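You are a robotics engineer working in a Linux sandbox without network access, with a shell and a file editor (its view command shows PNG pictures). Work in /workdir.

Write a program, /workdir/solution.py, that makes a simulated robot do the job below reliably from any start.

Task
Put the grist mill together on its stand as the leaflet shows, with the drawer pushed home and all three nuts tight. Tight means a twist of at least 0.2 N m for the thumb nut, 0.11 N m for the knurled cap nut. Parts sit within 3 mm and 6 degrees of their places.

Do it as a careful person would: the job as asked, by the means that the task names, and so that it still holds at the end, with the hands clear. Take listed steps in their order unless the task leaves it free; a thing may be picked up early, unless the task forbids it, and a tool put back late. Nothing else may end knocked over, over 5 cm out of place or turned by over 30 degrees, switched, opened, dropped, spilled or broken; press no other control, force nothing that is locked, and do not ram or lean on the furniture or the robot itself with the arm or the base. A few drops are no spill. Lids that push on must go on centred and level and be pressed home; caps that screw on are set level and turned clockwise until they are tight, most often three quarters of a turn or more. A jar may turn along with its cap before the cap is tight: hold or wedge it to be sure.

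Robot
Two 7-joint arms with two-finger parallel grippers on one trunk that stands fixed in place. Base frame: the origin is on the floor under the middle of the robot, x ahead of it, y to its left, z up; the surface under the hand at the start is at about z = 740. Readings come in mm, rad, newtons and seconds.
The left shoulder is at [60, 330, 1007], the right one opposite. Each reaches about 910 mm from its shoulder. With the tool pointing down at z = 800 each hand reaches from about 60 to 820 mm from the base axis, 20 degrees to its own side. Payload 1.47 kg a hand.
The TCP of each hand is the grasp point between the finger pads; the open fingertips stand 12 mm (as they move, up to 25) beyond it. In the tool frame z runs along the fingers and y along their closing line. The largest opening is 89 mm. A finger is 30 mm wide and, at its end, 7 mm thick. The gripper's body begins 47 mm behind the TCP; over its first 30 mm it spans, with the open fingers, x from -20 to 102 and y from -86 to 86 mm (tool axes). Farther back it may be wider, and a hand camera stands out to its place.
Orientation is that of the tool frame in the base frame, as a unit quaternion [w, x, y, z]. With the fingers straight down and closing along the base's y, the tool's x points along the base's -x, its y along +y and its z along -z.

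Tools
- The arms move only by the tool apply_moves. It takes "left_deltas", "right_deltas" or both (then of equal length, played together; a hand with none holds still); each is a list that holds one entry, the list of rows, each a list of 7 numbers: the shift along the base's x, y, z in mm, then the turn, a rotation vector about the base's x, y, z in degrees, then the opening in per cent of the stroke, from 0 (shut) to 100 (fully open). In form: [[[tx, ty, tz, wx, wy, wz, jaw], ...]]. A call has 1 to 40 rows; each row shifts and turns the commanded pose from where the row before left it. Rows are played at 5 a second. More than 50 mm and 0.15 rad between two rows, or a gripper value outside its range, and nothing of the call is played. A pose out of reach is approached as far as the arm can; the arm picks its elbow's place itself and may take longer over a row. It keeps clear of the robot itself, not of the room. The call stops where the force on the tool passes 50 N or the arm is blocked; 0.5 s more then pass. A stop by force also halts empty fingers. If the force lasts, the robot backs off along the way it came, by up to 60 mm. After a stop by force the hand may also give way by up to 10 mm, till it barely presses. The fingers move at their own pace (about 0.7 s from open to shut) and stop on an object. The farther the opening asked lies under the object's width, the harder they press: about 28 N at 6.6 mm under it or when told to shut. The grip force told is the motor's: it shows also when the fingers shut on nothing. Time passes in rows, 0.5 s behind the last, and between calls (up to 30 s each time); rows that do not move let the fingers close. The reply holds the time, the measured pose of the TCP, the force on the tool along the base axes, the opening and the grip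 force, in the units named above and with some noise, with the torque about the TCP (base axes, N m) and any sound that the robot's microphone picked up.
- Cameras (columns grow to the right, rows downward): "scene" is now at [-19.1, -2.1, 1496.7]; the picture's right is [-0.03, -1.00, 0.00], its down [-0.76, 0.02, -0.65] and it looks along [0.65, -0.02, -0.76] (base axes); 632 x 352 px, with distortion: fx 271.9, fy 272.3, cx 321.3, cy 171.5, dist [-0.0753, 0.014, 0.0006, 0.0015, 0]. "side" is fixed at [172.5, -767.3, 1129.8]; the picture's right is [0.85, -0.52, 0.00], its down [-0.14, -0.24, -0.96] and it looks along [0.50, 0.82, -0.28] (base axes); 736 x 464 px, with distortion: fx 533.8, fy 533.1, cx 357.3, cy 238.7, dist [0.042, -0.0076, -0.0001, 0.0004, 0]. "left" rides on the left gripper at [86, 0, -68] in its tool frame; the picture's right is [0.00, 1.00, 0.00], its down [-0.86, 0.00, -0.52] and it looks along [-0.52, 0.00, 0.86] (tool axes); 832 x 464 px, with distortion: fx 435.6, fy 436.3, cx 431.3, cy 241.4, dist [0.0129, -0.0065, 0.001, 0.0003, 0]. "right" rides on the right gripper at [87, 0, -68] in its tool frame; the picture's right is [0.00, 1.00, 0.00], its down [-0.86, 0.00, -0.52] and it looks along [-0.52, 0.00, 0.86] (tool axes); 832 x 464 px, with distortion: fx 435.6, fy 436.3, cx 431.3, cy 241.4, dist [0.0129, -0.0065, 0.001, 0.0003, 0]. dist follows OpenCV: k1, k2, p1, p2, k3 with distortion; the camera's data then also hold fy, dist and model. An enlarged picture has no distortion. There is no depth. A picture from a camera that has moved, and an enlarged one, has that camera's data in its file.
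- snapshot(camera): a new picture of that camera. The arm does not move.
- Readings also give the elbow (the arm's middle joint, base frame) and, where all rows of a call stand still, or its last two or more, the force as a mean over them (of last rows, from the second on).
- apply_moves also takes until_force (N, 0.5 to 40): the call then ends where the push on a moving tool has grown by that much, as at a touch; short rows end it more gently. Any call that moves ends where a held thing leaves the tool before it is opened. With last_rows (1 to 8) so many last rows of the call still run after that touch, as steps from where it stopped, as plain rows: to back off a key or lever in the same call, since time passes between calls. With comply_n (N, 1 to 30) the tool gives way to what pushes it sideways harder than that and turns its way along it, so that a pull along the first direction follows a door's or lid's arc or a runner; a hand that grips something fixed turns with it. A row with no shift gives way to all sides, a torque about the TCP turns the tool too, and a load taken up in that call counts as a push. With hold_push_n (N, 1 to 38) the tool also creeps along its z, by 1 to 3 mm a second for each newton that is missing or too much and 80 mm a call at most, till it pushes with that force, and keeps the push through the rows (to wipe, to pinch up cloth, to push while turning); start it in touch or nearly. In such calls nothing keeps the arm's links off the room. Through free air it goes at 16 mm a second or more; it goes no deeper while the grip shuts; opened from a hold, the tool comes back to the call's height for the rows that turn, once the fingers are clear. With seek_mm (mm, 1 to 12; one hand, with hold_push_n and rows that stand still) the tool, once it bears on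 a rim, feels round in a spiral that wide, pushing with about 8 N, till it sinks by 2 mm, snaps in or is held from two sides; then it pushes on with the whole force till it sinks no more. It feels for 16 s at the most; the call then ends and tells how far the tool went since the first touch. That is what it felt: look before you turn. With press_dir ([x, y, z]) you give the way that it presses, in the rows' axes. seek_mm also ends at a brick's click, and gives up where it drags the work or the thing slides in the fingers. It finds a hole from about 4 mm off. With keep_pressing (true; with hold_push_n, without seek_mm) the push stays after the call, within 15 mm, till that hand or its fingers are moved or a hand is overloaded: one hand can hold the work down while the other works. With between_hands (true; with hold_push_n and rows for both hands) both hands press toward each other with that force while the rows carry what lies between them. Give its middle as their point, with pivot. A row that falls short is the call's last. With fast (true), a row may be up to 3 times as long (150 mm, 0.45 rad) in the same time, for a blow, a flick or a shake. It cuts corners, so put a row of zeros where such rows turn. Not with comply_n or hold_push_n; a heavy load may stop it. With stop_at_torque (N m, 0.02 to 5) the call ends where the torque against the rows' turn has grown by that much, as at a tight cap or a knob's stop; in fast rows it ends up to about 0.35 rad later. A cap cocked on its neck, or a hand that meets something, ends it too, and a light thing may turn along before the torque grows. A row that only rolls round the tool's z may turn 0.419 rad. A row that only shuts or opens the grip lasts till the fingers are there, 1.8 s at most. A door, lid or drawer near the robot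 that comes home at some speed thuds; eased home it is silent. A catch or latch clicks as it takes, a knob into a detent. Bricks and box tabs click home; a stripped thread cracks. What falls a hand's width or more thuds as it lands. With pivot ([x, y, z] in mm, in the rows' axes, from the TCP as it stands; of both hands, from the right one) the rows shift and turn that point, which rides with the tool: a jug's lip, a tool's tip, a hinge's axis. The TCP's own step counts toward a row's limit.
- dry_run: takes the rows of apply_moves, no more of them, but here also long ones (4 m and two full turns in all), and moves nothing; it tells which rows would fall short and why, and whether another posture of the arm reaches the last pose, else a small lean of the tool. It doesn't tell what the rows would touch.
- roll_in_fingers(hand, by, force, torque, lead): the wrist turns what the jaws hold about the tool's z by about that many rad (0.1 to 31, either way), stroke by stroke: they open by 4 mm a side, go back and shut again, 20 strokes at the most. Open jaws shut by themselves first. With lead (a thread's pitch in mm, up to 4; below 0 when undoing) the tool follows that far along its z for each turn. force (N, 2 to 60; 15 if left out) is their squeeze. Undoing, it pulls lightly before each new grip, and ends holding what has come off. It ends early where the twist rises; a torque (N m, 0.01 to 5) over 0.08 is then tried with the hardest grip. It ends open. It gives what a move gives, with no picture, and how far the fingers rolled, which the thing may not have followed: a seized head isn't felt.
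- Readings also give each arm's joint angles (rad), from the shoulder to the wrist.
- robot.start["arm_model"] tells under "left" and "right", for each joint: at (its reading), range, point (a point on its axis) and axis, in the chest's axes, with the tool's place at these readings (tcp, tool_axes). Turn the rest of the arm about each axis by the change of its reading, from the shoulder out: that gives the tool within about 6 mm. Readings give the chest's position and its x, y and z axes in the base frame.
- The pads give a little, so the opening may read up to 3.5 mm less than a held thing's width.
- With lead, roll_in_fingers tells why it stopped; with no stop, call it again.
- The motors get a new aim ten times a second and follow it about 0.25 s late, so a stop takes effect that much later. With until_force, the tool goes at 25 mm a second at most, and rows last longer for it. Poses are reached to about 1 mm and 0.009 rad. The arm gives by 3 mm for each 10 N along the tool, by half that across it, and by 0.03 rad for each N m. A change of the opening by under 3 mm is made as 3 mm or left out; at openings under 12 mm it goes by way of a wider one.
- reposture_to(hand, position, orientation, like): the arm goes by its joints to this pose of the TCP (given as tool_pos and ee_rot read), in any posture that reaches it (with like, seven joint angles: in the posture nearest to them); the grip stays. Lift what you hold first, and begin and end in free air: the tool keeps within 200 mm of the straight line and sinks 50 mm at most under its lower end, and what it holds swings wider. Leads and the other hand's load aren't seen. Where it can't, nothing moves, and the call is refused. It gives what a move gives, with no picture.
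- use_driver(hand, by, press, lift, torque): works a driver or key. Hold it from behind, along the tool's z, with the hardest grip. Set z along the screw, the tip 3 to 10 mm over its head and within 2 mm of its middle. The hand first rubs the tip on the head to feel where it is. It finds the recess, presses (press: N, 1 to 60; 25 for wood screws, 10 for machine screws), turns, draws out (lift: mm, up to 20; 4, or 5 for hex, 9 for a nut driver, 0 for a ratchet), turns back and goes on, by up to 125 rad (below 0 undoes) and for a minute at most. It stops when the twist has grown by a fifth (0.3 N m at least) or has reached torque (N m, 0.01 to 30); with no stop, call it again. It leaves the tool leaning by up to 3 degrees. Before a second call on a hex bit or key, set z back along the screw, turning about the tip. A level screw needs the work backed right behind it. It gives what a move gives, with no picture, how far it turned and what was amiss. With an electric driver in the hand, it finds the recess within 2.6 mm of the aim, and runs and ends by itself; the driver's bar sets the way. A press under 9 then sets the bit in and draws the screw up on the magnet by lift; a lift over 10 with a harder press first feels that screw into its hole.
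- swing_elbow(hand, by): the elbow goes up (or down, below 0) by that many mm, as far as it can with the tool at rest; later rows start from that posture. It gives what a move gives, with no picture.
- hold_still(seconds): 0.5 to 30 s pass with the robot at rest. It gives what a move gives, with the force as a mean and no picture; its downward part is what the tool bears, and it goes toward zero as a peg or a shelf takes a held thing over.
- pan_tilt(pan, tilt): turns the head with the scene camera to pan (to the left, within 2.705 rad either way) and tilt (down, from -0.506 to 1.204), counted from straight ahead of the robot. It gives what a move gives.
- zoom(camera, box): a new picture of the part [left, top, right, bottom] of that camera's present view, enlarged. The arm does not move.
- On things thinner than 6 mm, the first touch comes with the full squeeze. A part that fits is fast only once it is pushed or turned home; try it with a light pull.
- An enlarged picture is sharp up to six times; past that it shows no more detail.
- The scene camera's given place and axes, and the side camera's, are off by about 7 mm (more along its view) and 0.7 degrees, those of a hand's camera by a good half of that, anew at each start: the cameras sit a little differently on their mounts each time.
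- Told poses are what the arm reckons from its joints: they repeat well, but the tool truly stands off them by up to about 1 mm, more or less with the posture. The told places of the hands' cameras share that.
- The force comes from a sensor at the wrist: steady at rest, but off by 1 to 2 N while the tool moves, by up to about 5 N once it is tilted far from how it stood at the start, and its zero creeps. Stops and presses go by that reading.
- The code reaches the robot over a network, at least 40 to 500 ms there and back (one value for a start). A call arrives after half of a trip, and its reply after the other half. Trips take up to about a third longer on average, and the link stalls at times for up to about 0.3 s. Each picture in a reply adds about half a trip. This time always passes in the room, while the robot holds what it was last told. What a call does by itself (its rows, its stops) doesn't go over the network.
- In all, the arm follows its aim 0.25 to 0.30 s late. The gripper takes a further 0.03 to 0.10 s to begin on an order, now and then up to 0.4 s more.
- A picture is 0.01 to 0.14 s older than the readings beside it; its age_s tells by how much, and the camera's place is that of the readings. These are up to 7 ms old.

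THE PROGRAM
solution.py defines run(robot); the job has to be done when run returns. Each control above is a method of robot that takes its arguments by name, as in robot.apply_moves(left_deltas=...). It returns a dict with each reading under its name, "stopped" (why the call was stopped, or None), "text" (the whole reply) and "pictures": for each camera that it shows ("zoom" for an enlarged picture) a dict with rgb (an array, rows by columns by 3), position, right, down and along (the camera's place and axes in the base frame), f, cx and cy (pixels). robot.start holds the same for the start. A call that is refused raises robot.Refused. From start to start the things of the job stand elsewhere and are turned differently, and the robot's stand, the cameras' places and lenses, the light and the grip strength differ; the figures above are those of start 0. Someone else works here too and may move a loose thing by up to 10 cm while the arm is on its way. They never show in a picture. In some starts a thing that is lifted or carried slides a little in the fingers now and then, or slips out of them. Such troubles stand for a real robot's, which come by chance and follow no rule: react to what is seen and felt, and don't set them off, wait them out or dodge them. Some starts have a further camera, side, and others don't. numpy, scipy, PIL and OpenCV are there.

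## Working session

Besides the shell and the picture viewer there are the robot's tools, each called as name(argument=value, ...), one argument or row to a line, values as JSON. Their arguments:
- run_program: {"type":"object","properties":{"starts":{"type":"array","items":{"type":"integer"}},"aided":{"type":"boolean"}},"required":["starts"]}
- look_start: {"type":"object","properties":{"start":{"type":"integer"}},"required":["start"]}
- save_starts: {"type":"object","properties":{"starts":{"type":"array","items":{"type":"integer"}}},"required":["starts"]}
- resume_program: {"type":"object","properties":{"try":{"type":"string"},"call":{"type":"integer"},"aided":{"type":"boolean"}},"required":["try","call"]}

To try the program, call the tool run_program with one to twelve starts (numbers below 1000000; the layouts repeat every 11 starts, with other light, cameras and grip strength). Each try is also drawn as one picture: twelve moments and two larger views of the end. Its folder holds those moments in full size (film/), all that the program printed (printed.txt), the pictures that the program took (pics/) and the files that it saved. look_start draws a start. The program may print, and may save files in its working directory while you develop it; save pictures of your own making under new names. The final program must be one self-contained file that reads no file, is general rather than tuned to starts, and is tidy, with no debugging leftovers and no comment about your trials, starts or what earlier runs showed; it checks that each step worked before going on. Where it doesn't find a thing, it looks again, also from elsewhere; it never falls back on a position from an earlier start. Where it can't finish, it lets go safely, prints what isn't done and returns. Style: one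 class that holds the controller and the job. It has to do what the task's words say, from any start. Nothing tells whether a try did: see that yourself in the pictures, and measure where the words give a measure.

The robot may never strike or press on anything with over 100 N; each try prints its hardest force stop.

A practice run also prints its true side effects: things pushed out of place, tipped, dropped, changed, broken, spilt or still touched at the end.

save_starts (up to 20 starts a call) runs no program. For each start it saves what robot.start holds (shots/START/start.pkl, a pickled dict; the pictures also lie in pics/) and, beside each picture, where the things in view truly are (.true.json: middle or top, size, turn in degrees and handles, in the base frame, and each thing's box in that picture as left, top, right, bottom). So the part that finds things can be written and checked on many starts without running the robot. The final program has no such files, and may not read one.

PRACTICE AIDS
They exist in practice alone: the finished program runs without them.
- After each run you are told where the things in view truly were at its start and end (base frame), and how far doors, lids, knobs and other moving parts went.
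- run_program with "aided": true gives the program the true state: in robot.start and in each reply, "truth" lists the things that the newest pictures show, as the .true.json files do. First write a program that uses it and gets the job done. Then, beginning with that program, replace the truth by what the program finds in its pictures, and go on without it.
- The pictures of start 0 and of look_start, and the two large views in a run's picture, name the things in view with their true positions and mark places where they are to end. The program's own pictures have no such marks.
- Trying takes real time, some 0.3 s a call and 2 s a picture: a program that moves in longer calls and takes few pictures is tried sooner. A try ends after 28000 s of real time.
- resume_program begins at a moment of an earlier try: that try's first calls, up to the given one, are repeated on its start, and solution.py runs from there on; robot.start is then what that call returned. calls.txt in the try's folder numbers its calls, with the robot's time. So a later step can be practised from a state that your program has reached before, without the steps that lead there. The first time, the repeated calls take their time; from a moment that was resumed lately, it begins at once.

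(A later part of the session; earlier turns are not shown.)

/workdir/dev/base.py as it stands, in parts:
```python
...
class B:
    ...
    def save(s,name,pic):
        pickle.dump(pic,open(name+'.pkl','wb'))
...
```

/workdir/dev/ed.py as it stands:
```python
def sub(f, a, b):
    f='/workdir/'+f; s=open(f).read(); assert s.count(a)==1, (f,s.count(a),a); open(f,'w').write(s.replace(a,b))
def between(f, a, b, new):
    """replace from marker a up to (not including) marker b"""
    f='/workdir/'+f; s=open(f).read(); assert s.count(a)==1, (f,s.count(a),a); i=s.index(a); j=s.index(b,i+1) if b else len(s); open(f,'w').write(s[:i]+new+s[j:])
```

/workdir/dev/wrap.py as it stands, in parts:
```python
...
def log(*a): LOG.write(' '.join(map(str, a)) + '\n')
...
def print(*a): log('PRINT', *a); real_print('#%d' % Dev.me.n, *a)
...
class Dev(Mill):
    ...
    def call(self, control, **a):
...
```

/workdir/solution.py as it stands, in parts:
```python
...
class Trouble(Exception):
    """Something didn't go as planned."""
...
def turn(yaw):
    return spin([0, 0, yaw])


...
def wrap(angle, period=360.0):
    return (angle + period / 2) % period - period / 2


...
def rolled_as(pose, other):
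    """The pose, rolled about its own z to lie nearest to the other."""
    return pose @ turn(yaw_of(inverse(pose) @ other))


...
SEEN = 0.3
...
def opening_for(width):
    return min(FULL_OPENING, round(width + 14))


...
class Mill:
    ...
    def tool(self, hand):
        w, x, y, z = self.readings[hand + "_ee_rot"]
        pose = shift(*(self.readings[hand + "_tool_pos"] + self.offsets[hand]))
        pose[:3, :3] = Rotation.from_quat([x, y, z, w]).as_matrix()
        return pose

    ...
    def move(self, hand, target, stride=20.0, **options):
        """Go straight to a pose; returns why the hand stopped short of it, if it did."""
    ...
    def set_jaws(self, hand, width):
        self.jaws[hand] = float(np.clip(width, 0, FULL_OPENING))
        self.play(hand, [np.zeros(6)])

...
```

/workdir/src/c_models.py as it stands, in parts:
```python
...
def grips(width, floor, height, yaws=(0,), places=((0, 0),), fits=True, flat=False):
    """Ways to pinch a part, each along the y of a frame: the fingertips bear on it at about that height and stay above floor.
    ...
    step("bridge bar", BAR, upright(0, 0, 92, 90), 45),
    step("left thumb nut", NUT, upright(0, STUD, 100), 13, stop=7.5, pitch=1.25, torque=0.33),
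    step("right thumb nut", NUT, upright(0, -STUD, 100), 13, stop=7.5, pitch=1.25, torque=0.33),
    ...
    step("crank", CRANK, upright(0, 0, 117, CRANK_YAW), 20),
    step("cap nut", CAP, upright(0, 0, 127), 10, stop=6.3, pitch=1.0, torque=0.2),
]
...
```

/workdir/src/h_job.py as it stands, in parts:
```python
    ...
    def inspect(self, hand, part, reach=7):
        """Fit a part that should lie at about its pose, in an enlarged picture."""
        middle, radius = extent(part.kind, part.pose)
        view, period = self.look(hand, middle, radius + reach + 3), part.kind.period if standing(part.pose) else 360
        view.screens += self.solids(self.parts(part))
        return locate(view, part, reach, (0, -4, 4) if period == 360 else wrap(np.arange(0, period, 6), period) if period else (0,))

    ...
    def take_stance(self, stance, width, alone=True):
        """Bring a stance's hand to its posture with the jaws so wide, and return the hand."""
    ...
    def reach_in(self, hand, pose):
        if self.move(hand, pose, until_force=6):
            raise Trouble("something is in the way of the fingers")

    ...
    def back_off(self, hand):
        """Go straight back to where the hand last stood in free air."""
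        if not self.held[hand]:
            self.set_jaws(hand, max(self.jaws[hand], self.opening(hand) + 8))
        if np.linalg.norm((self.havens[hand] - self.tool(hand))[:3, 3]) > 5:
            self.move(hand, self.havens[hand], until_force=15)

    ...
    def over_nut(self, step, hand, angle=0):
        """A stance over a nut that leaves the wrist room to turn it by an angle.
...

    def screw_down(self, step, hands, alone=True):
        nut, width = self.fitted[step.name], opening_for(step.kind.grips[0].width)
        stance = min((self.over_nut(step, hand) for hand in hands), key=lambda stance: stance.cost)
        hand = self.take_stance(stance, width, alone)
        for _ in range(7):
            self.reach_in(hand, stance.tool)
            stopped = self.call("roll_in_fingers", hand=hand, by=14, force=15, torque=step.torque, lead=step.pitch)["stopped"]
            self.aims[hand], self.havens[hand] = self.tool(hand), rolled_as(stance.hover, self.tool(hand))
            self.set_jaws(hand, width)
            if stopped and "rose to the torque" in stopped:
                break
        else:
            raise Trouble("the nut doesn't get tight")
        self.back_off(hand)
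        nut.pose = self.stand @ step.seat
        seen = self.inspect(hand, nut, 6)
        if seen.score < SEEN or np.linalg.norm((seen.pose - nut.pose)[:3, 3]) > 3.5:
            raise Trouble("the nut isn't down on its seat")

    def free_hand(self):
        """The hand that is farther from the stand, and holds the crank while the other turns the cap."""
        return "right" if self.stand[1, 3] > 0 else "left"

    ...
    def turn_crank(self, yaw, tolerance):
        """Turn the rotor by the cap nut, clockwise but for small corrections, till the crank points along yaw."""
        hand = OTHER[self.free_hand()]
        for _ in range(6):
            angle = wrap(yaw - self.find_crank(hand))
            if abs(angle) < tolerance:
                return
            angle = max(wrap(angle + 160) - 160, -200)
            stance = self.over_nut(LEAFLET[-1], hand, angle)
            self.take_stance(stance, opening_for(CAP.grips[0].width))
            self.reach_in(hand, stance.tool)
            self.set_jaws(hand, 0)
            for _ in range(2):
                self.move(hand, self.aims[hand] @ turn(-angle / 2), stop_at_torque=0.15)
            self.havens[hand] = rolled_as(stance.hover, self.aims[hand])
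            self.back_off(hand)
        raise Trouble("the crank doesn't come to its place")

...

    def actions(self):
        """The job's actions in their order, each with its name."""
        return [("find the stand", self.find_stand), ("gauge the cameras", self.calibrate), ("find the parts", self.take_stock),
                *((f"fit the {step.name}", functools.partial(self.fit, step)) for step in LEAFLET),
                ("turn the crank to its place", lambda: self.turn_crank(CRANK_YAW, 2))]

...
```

```bash
cd /workdir; ls runs/029_start82 | grep -v pkl | grep -v state_; cat runs/029_start82/printed.txt | tail -30; grep -h 'torque=0.2,' runs/02[5-9]_start*/log.txt | grep rose | awk '{print $1,$6,$7,$8,$9,$10,$11,$12,$13,$14}' | head -50; grep -n ' 65[0-9]\b\|^65[0-9]' runs/029_start82/calls.txt | cut -c1-200
```

```text
calls.txt
film
film.png
log.txt
pics
printed.txt
solution.py
#733 turn the crank to its place: the crank doesn't come to its place
#832 turn the crank to its place: the crank doesn't come to its place
#931 turn the crank to its place: the crank doesn't come to its place
#1025 The mill is put together.
calls 1025 cpu 104
#932 -> [628.2 -31.2 954.3] w33.3 F[-1.2, 0.8, -0.7] j7
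#628 -> [625.9 -82. 955.2] w33.2 F[0.4, 0.0, 0.6] j7
#678 -> [627.3 -31.8 954.9] w33.6 F[-0.3, 0.4, 0.2] j7
#834 -> [675.2 19.2 953.8] w33.1 F[-0.6, -0.7, 0.2] j7
#630 -> [676. 19.3 955.3] w33.2 F[0.1, -1.0, -0.4] j7
#657 -> [626.9 -31.5 955. ] w32.0 F[0.6, -1.1, -0.1]
#645 -> [628.9 69.2 955.5] w32.7 F[0.0, 0.3, 0.4] j7
#675 -> [626.9 -80.9 950.9] w32.0 F[-0.3, -0.5, -0.6] j7
#708 -> [625.5 -29.4 953.4] w33.7 F[0.3, 0.0, 0.2] j7
#711 -> [627. -31.6 954.7] w33.1 F[0.1, -0.6, -0.9] j7
#639 -> [625.9 -31.3 954.5] w33.1 F[-0.4, 0.3, 0.3] j7
#722 -> [676.8 18.2 955. ] w33.2 F[-0.7, -0.1, 0.0]
#706 -> [628.5 -81.2 956.1] w32.0 F[-0.5, 0.9, 0.0] j7
#646 -> [678.3 20.8 956.5] w33.2 F[0.3, -0.4, 0.2] j7
#649 -> [626.4 -30.5 954.9] w33.2 F[-0.6, 0.5, 1.0] j7
#955 -> [625.7 -30.7 955.8] w33.3 F[-0.1, 0.1, 0.8] j7
#696 -> [629.1 68.6 954.4] w33.3 F[-0.5, -0.7, -0.9] j7
#763 -> [625.9 -82.1 955.4] w33.2 F[0.0, 1.9, 0.2] j7
#744 -> [627.3 -29.9 955.2] w33.7 F[0.9, 0.5, 0.3] j7
#651 -> [627.4 -29.6 954.5] w33.3 F[0.1, 0.1, -0.4] j7
#653 -> [676.7 20. 954.8] w33.2 F[0.4, -0.4, 0.5] j7
#941 -> [629.2 -80.3 956.1] w33.2 F[-1.0, 0.8, 0.5] j7
#657 -> [676.7 22.6 955.7] w33.2 F[0.9, 0.5, 0.1] j7
#634 -> [626.3 -30.8 954.7] w33.6 F[0.5, -0.5, 0.6] j7
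#727 -> [628. -29.1 957. ] w33.1 F[0.2, -1.0, 0.1]
#633 -> [626.8 69.6 951.1] w33.2 F[0.6, -0.4, -0.1] j7
319:319 650.2 s apply_moves
320:320 651.4 s apply_moves
321:321 653.2 s apply_moves
322:322 654.4 s apply_moves
323:323 656.2 s apply_moves
324:324 657.6 s apply_moves
325:325 659.1 s apply_moves
650:650 1601.7 s apply_moves
651:651 1652.4 s roll_in_fingers
652:652 1654.1 s apply_moves
653:653 1657.5 s apply_moves
654:654 1708.8 s roll_in_fingers
655:655 1710.5 s apply_moves
656:656 1713.9 s apply_moves
657:657 1780.0 s roll_in_fingers
658:658 1781.7 s apply_moves
659:659 1783.1 s apply_moves
```

```bash
cd /workdir; python3 - <<'E'
from PIL import Image
a=[Image.open('runs/029_start82/film/'+f) for f in ('09_1709s.png','10_2105s.png')]
print(a[0].size)
w,h=a[0].size
im=Image.new('RGB',(w*2,h)); im.paste(a[0],(0,0)); im.paste(a[1],(w,0)); im.save('v/a.png')
E
```

```text
(640, 400)
```

View /workdir/v/a.png

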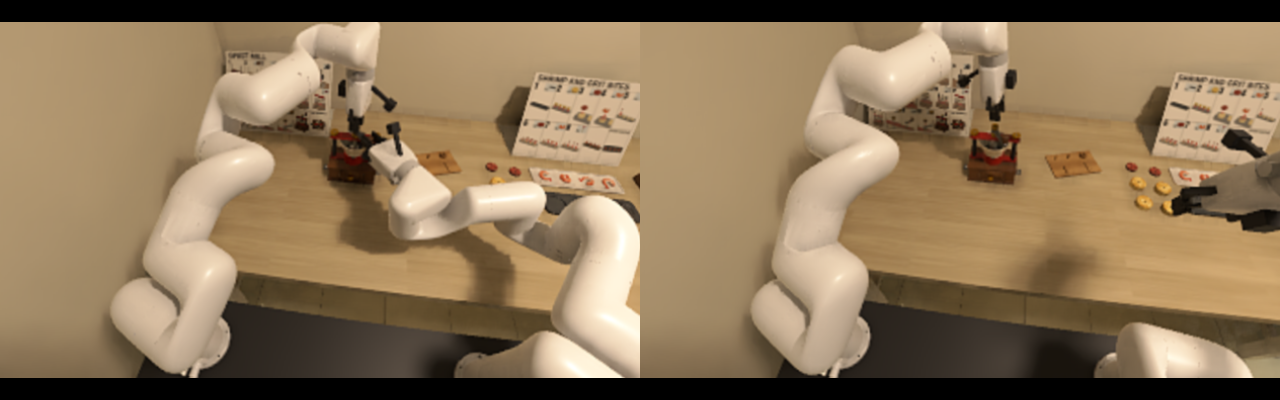

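```bash
cd /workdir; cat > dev/exp10.py <<'E'
import numpy as np
np.set_printoptions(precision=2, suppress=True, linewidth=200)
def show(robot, tag):
    r = robot.snapshot(camera='left'); row = []
    for t in r['truth']:
        c = np.array(t['centre']) - [677, 20, 798]
        if any(k in t['name'] for k in ('spindle', 'bush', 'crank', 'cap')) and np.hypot(*c[:2]) < 45:
            row.append('%s%s y%.0f t%.0f' % (t['name'].split()[-1][:4], c, t['yaw'], t['tilt']))
    print(tag, ' | '.join(row))
def state(r):
    print(r['time_s'], r['left_tool_pos'], r['left_ft_force'], r['left_moment'], r['right_ft_force'], r['right_moment'], r['stopped'], [l for l in r['text'].split('\n') if 'rolled' in l or 'strokes' in l or 'sound' in l or 'heard' in l])
def run(robot):
    show(robot, 'before')
    state(robot.roll_in_fingers(hand='left', by=14, force=15, torque=0.2, lead=1.0))
    show(robot, 'after')
E
cp dev/exp10.py solution.py
```

```text
(no output)
```

resume_program(
  try="029_start82",
  call=656,
  aided=true,
)

```text
start 82: the program ran to its end; ended at 1794 s after 3 calls; force stops 0; side effects: none; picture: runs/030_start82/film.png
truly, at the start (base frame, mm): grits drawer middle [572.0, 392.0, 760.0], turned -105.0 degrees; sieve ring middle [538.0, 5.0, 745.0], turned 71.0 degrees; brass bush middle [562.0, -194.0, 748.0], turned 157.0 degrees; brass bush middle [371.0, -124.0, 748.0], turned 71.0 degrees; mill spindle middle [787.0, -314.0, 816.0], turned -72.0 degrees; cone burr middle [542.0, -132.0, 751.0], turned 129.0 degrees; feed worm middle [630.0, -169.0, 752.0], turned 111.0 degrees; burr housing middle [697.0, 242.0, 758.0], turned 163.0 degrees; ring burr middle [550.0, 126.0, 751.0], turned 26.0 degrees; enamel hopper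 middle [748.0, 446.0, 763.0], turned -146.0 degrees; spacer sleeve middle [754.0, -210.0, 790.0], turned -72.0 degrees; spacer sleeve middle [769.0, -257.0, 790.0], turned -72.0 degrees; bridge bar middle [719.0, -284.0, 760.0], turned -72.0 degrees; mill crank middle [845.0, 25.0, 759.0], turned 15.0 degrees; thumb nut middle [679.0, -125.0, 746.0], turned -86.0 degrees; thumb nut middle [502.0, -249.0, 746.0], turned -48.0 degrees
truly, at the end (base frame, mm): grits drawer middle [666.0, 21.0, 766.0], turned -90.0 degrees; sieve ring middle [678.0, 20.0, 803.0], turned 130.0 degrees; brass bush middle [677.0, 20.0, 898.0], turned -165.0 degrees; brass bush middle [678.0, 20.0, 806.0], turned 117.0 degrees; mill spindle middle [678.0, 20.0, 867.0], turned -41.0 degrees; cone burr middle [678.0, 20.0, 829.0], turned -160.0 degrees; feed worm middle [678.0, 20.0, 852.0], turned 80.0 degrees; burr housing middle [678.0, 20.0, 816.0], turned -90.0 degrees; ring burr middle [679.0, 20.0, 832.0], turned 91.0 degrees; enamel hopper middle [679.0, 20.0, 857.0], turned 127.0 degrees; spacer sleeve middle [678.0, 86.0, 848.0], turned 38.0 degrees; spacer sleeve middle [678.0, -47.0, 848.0], turned 54.0 degrees; bridge bar middle [678.0, 20.0, 894.0], turned -90.0 degrees; mill crank middle [648.0, -1.0, 934.0], turned -146.0 degrees; thumb nut middle [678.0, -46.0, 904.0], turned 145.0 degrees; thumb nut middle [678.0, 86.0, 904.0], turned -100.0 degrees
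before bush[  0.   0. 100.] y-175 t0 | bush[1. 0. 8.] y122 t0 | spin[ 0.  0. 69.] y-25 t1 | cran[-30. -22. 134.] y-145 t6
1792.8 [677.1, 19.8, 956.3] [0.6, 0.3, 0.1] [-0.06, 0.07, -0.02] [0.4, -0.2, -0.4] [0.07, -0.06, 0.04] the twist at the wrist rose to the torque asked for ['fingers rolled: 12.566', 'strokes: 9']
after bush[  0.   0. 100.] y-165 t0 | bush[1. 0. 8.] y117 t0 | spin[ 1.  0. 69.] y-41 t1 | cran[-29. -21. 136.] y-146 t1
```

```bash
cd /workdir; cat > dev/exp10.py <<'E'
import numpy as np
from scipy.spatial.transform import Rotation
np.set_printoptions(precision=2, suppress=True, linewidth=200)
def show(robot, tag):
    r = robot.snapshot(camera='left'); row = []
    for t in r['truth']:
        c = np.array(t['centre']) - [677, 20, 798]
        if any(k in t['name'] for k in ('spindle', 'bush', 'crank', 'cap')) and np.hypot(*c[:2]) < 45:
            row.append('%s%s y%.0f t%.0f' % (t['name'].split()[-1][:4], c.astype(int), t['yaw'], t['tilt']))
    print(tag, '|'.join(row).replace('  ', ' '))
def state(r):
    return '%s %s' % (r['left_tool_pos'], (r['stopped'] or '')[:22]) + str([l.split(': ')[1] for l in r['text'].split('\n') if 'rolled' in l or 'strokes' in l])
def rot(r):
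    w, x, y, z = r['left_ee_rot']; return Rotation.from_quat([x, y, z, w])
def run(robot):
    p0, R0 = np.array(robot.start['left_tool_pos']), rot(robot.start)
    def home(r):
        d = np.r_[p0 - r['left_tool_pos'], (R0 * rot(r).inv()).as_rotvec(degrees=True)]
        n = int(np.linalg.norm(d[3:]) / 7) + 1
        return robot.apply_moves(left_deltas=[[[*map(float, d / n), 40.4]] * n])
    for k in range(14):
        r = robot.roll_in_fingers(hand='left', by=14, force=15, torque=0.2, lead=1.0)
        show(robot, 'T ' + state(r))
        r = home(r)
        r = robot.roll_in_fingers(hand='left', by=-2.5, force=40, lead=-1.0)
        if k < 2: show(robot, 'U ' + state(r))
        r = robot.apply_moves(left_deltas=[[[0, 0, 0, 0, 0, 0, 40.4]]])
        r = home(r)
E
cp dev/exp10.py solution.py
```

```text
(no output)
```

resume_program(
  try="029_start82",
  call=656,
  aided=true,
)

```text
start 82: the program ran to its end; ended at 2454 s after 86 calls; force stops 0; side effects: none; picture: runs/031_start82/film.png
truly, at the start (base frame, mm): grits drawer middle [572.0, 392.0, 760.0], turned -105.0 degrees; sieve ring middle [538.0, 5.0, 745.0], turned 71.0 degrees; brass bush middle [562.0, -194.0, 748.0], turned 157.0 degrees; brass bush middle [371.0, -124.0, 748.0], turned 71.0 degrees; mill spindle middle [787.0, -314.0, 816.0], turned -72.0 degrees; cone burr middle [542.0, -132.0, 751.0], turned 129.0 degrees; feed worm middle [630.0, -169.0, 752.0], turned 111.0 degrees; burr housing middle [697.0, 242.0, 758.0], turned 163.0 degrees; ring burr middle [550.0, 126.0, 751.0], turned 26.0 degrees; enamel hopper middle [748.0, 446.0, 763.0], turned -146.0 degrees; spacer sleeve middle [754.0, -210.0, 790.0], turned -72.0 degrees; spacer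 sleeve middle [769.0, -257.0, 790.0], turned -72.0 degrees; bridge bar middle [719.0, -284.0, 760.0], turned -72.0 degrees; mill crank middle [845.0, 25.0, 759.0], turned 15.0 degrees; thumb nut middle [679.0, -125.0, 746.0], turned -86.0 degrees; thumb nut middle [502.0, -249.0, 746.0], turned -48.0 degrees
truly, at the end (base frame, mm): grits drawer middle [666.0, 21.0, 766.0], turned -90.0 degrees; sieve ring middle [678.0, 20.0, 803.0], turned 130.0 degrees; brass bush middle [677.0, 20.0, 898.0], turned -166.0 degrees; mill spindle middle [677.0, 20.0, 867.0], turned -37.0 degrees; cone burr middle [678.0, 20.0, 829.0], turned -153.0 degrees; feed worm middle [678.0, 20.0, 852.0], turned 83.0 degrees; burr housing middle [678.0, 20.0, 816.0], turned -90.0 degrees; ring burr middle [678.0, 20.0, 832.0], turned 91.0 degrees; enamel hopper middle [678.0, 20.0, 857.0], turned 127.0 degrees; spacer sleeve middle [678.0, 86.0, 848.0], turned 38.0 degrees; spacer sleeve middle [678.0, -47.0, 848.0], turned 54.0 degrees; bridge bar middle [678.0, 20.0, 894.0], turned -90.0 degrees; mill crank middle [648.0, -2.0, 934.0], turned -143.0 degrees; thumb nut middle [678.0, -46.0, 904.0], turned 146.0 degrees; thumb nut middle [678.0, 86.0, 904.0], turned -100.0 degrees; knurled cap nut middle [676.0, 19.0, 933.0], turned -61.0 degrees
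T [676.3, 21.9, 956.3] the twist at the wrist['10.297', '6'] bush[ 1  0 100] y-179 t0|spin[ 1 0 69] y-34 t1|cran[-29 -20 136] y-145 t1|nut[ 0  0 135] y108 t1
U [677.6, 20.8, 958.7] ['-2.496', '3'] bush[ 0  0 100] y-177 t0|spin[ 0 0 69] y-27 t1|cran[-29 -22 135] y-144 t2|nut[ 0 -1 135] y-106 t1
T [677.1, 19.5, 956.4] the twist at the wrist['3.997', '7'] bush[ 0  0 100] y177 t0|spin[ 0 0 69] y-32 t0|cran[-29 -21 136] y-145 t0|nut[ 0  0 135] y-18 t0
U [674.8, 23.8, 957.7] ['-2.496', '3'] bush[ 0  1 100] y-177 t0|spin[ 0 0 69] y-28 t0|cran[-28 -21 136] y-142 t0|nut[ 0  0 135] y116 t0
T [678.2, 19.8, 954.0] the twist at the wrist['3.386', '5'] bush[ 0  0 100] y-165 t0|spin[ 0 0 69] y-33 t0|cran[-29 -21 136] y-145 t0|nut[ 0  0 135] y-45 t0
T [677.4, 19.3, 957.4] the twist at the wrist['3.124', '4'] bush[ 0  0 100] y-165 t0|spin[ 0 0 69] y-40 t1|cran[-29 -20 136] y-145 t1|nut[ 0  0 135] y-102 t1
T [678.2, 20.4, 958.3] the twist at the wrist['2.443', '3'] bush[ 0  0 100] y-164 t0|cran[-30 -21 136] y-145 t1|nut[ -1  0 135] y-100 t1
T [678.8, 20.0, 957.9] the twist at the wrist['0.017', '2'] bush[ 1  0 100] y-165 t0|spin[ 0 0 69] y-40 t0|cran[-29 -20 136] y-145 t0|nut[ 0  0 135] y-100 t0
T [678.6, 18.8, 959.2] the twist at the wrist['0.175', '2'] bush[ 0  0 100] y-164 t0|spin[ 0 0 69] y-39 t1|cran[-30 -21 136] y-145 t1|nut[ -1 -1 135] y-71 t1
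T [678.4, 19.5, 958.0] the twist at the wrist['2.513', '3'] bush[ 1  0 100] y-164 t0|cran[-28 -20 136] y-146 t0|nut[ 1  0 135] y-99 t0
T [677.5, 19.7, 957.2] the twist at the wrist['2.513', '3'] bush[ 0  0 100] y-165 t0|cran[-29 -21 136] y-145 t1|nut[ 0  0 135] y-99 t1
T [678.3, 20.6, 958.3] the twist at the wrist['2.234', '3'] bush[ 1  0 100] y-164 t0|cran[-29 -21 136] y-145 t1|nut[ 0 -1 135] y-99 t1
T [677.6, 19.3, 957.7] the twist at the wrist['2.775', '3'] bush[ 1  0 100] y-165 t0|cran[-29 -20 136] y-145 t0|nut[ 0  0 135] y-99 t0
T [676.9, 19.8, 959.0] the twist at the wrist['2.845', '4'] bush[ 0  0 100] y-165 t0|spin[ 1 0 69] y-40 t1|cran[-29 -21 136] y-145 t1|nut[ 0 -1 135] y-101 t1
T [679.4, 18.6, 958.7] the twist at the wrist['0.035', '2'] bush[ 1  0 100] y-165 t0|spin[ 1 -1 69] y-41 t0|cran[-28 -20 136] y-146 t0|nut[ 1 -1 135] y-101 t0
T [679.0, 19.2, 958.2] the twist at the wrist['0.035', '2'] bush[ 1  0 100] y-165 t0|spin[ 1 0 69] y-40 t0|cran[-28 -20 136] y-146 t0|nut[ 1 -1 135] y-101 t0
```

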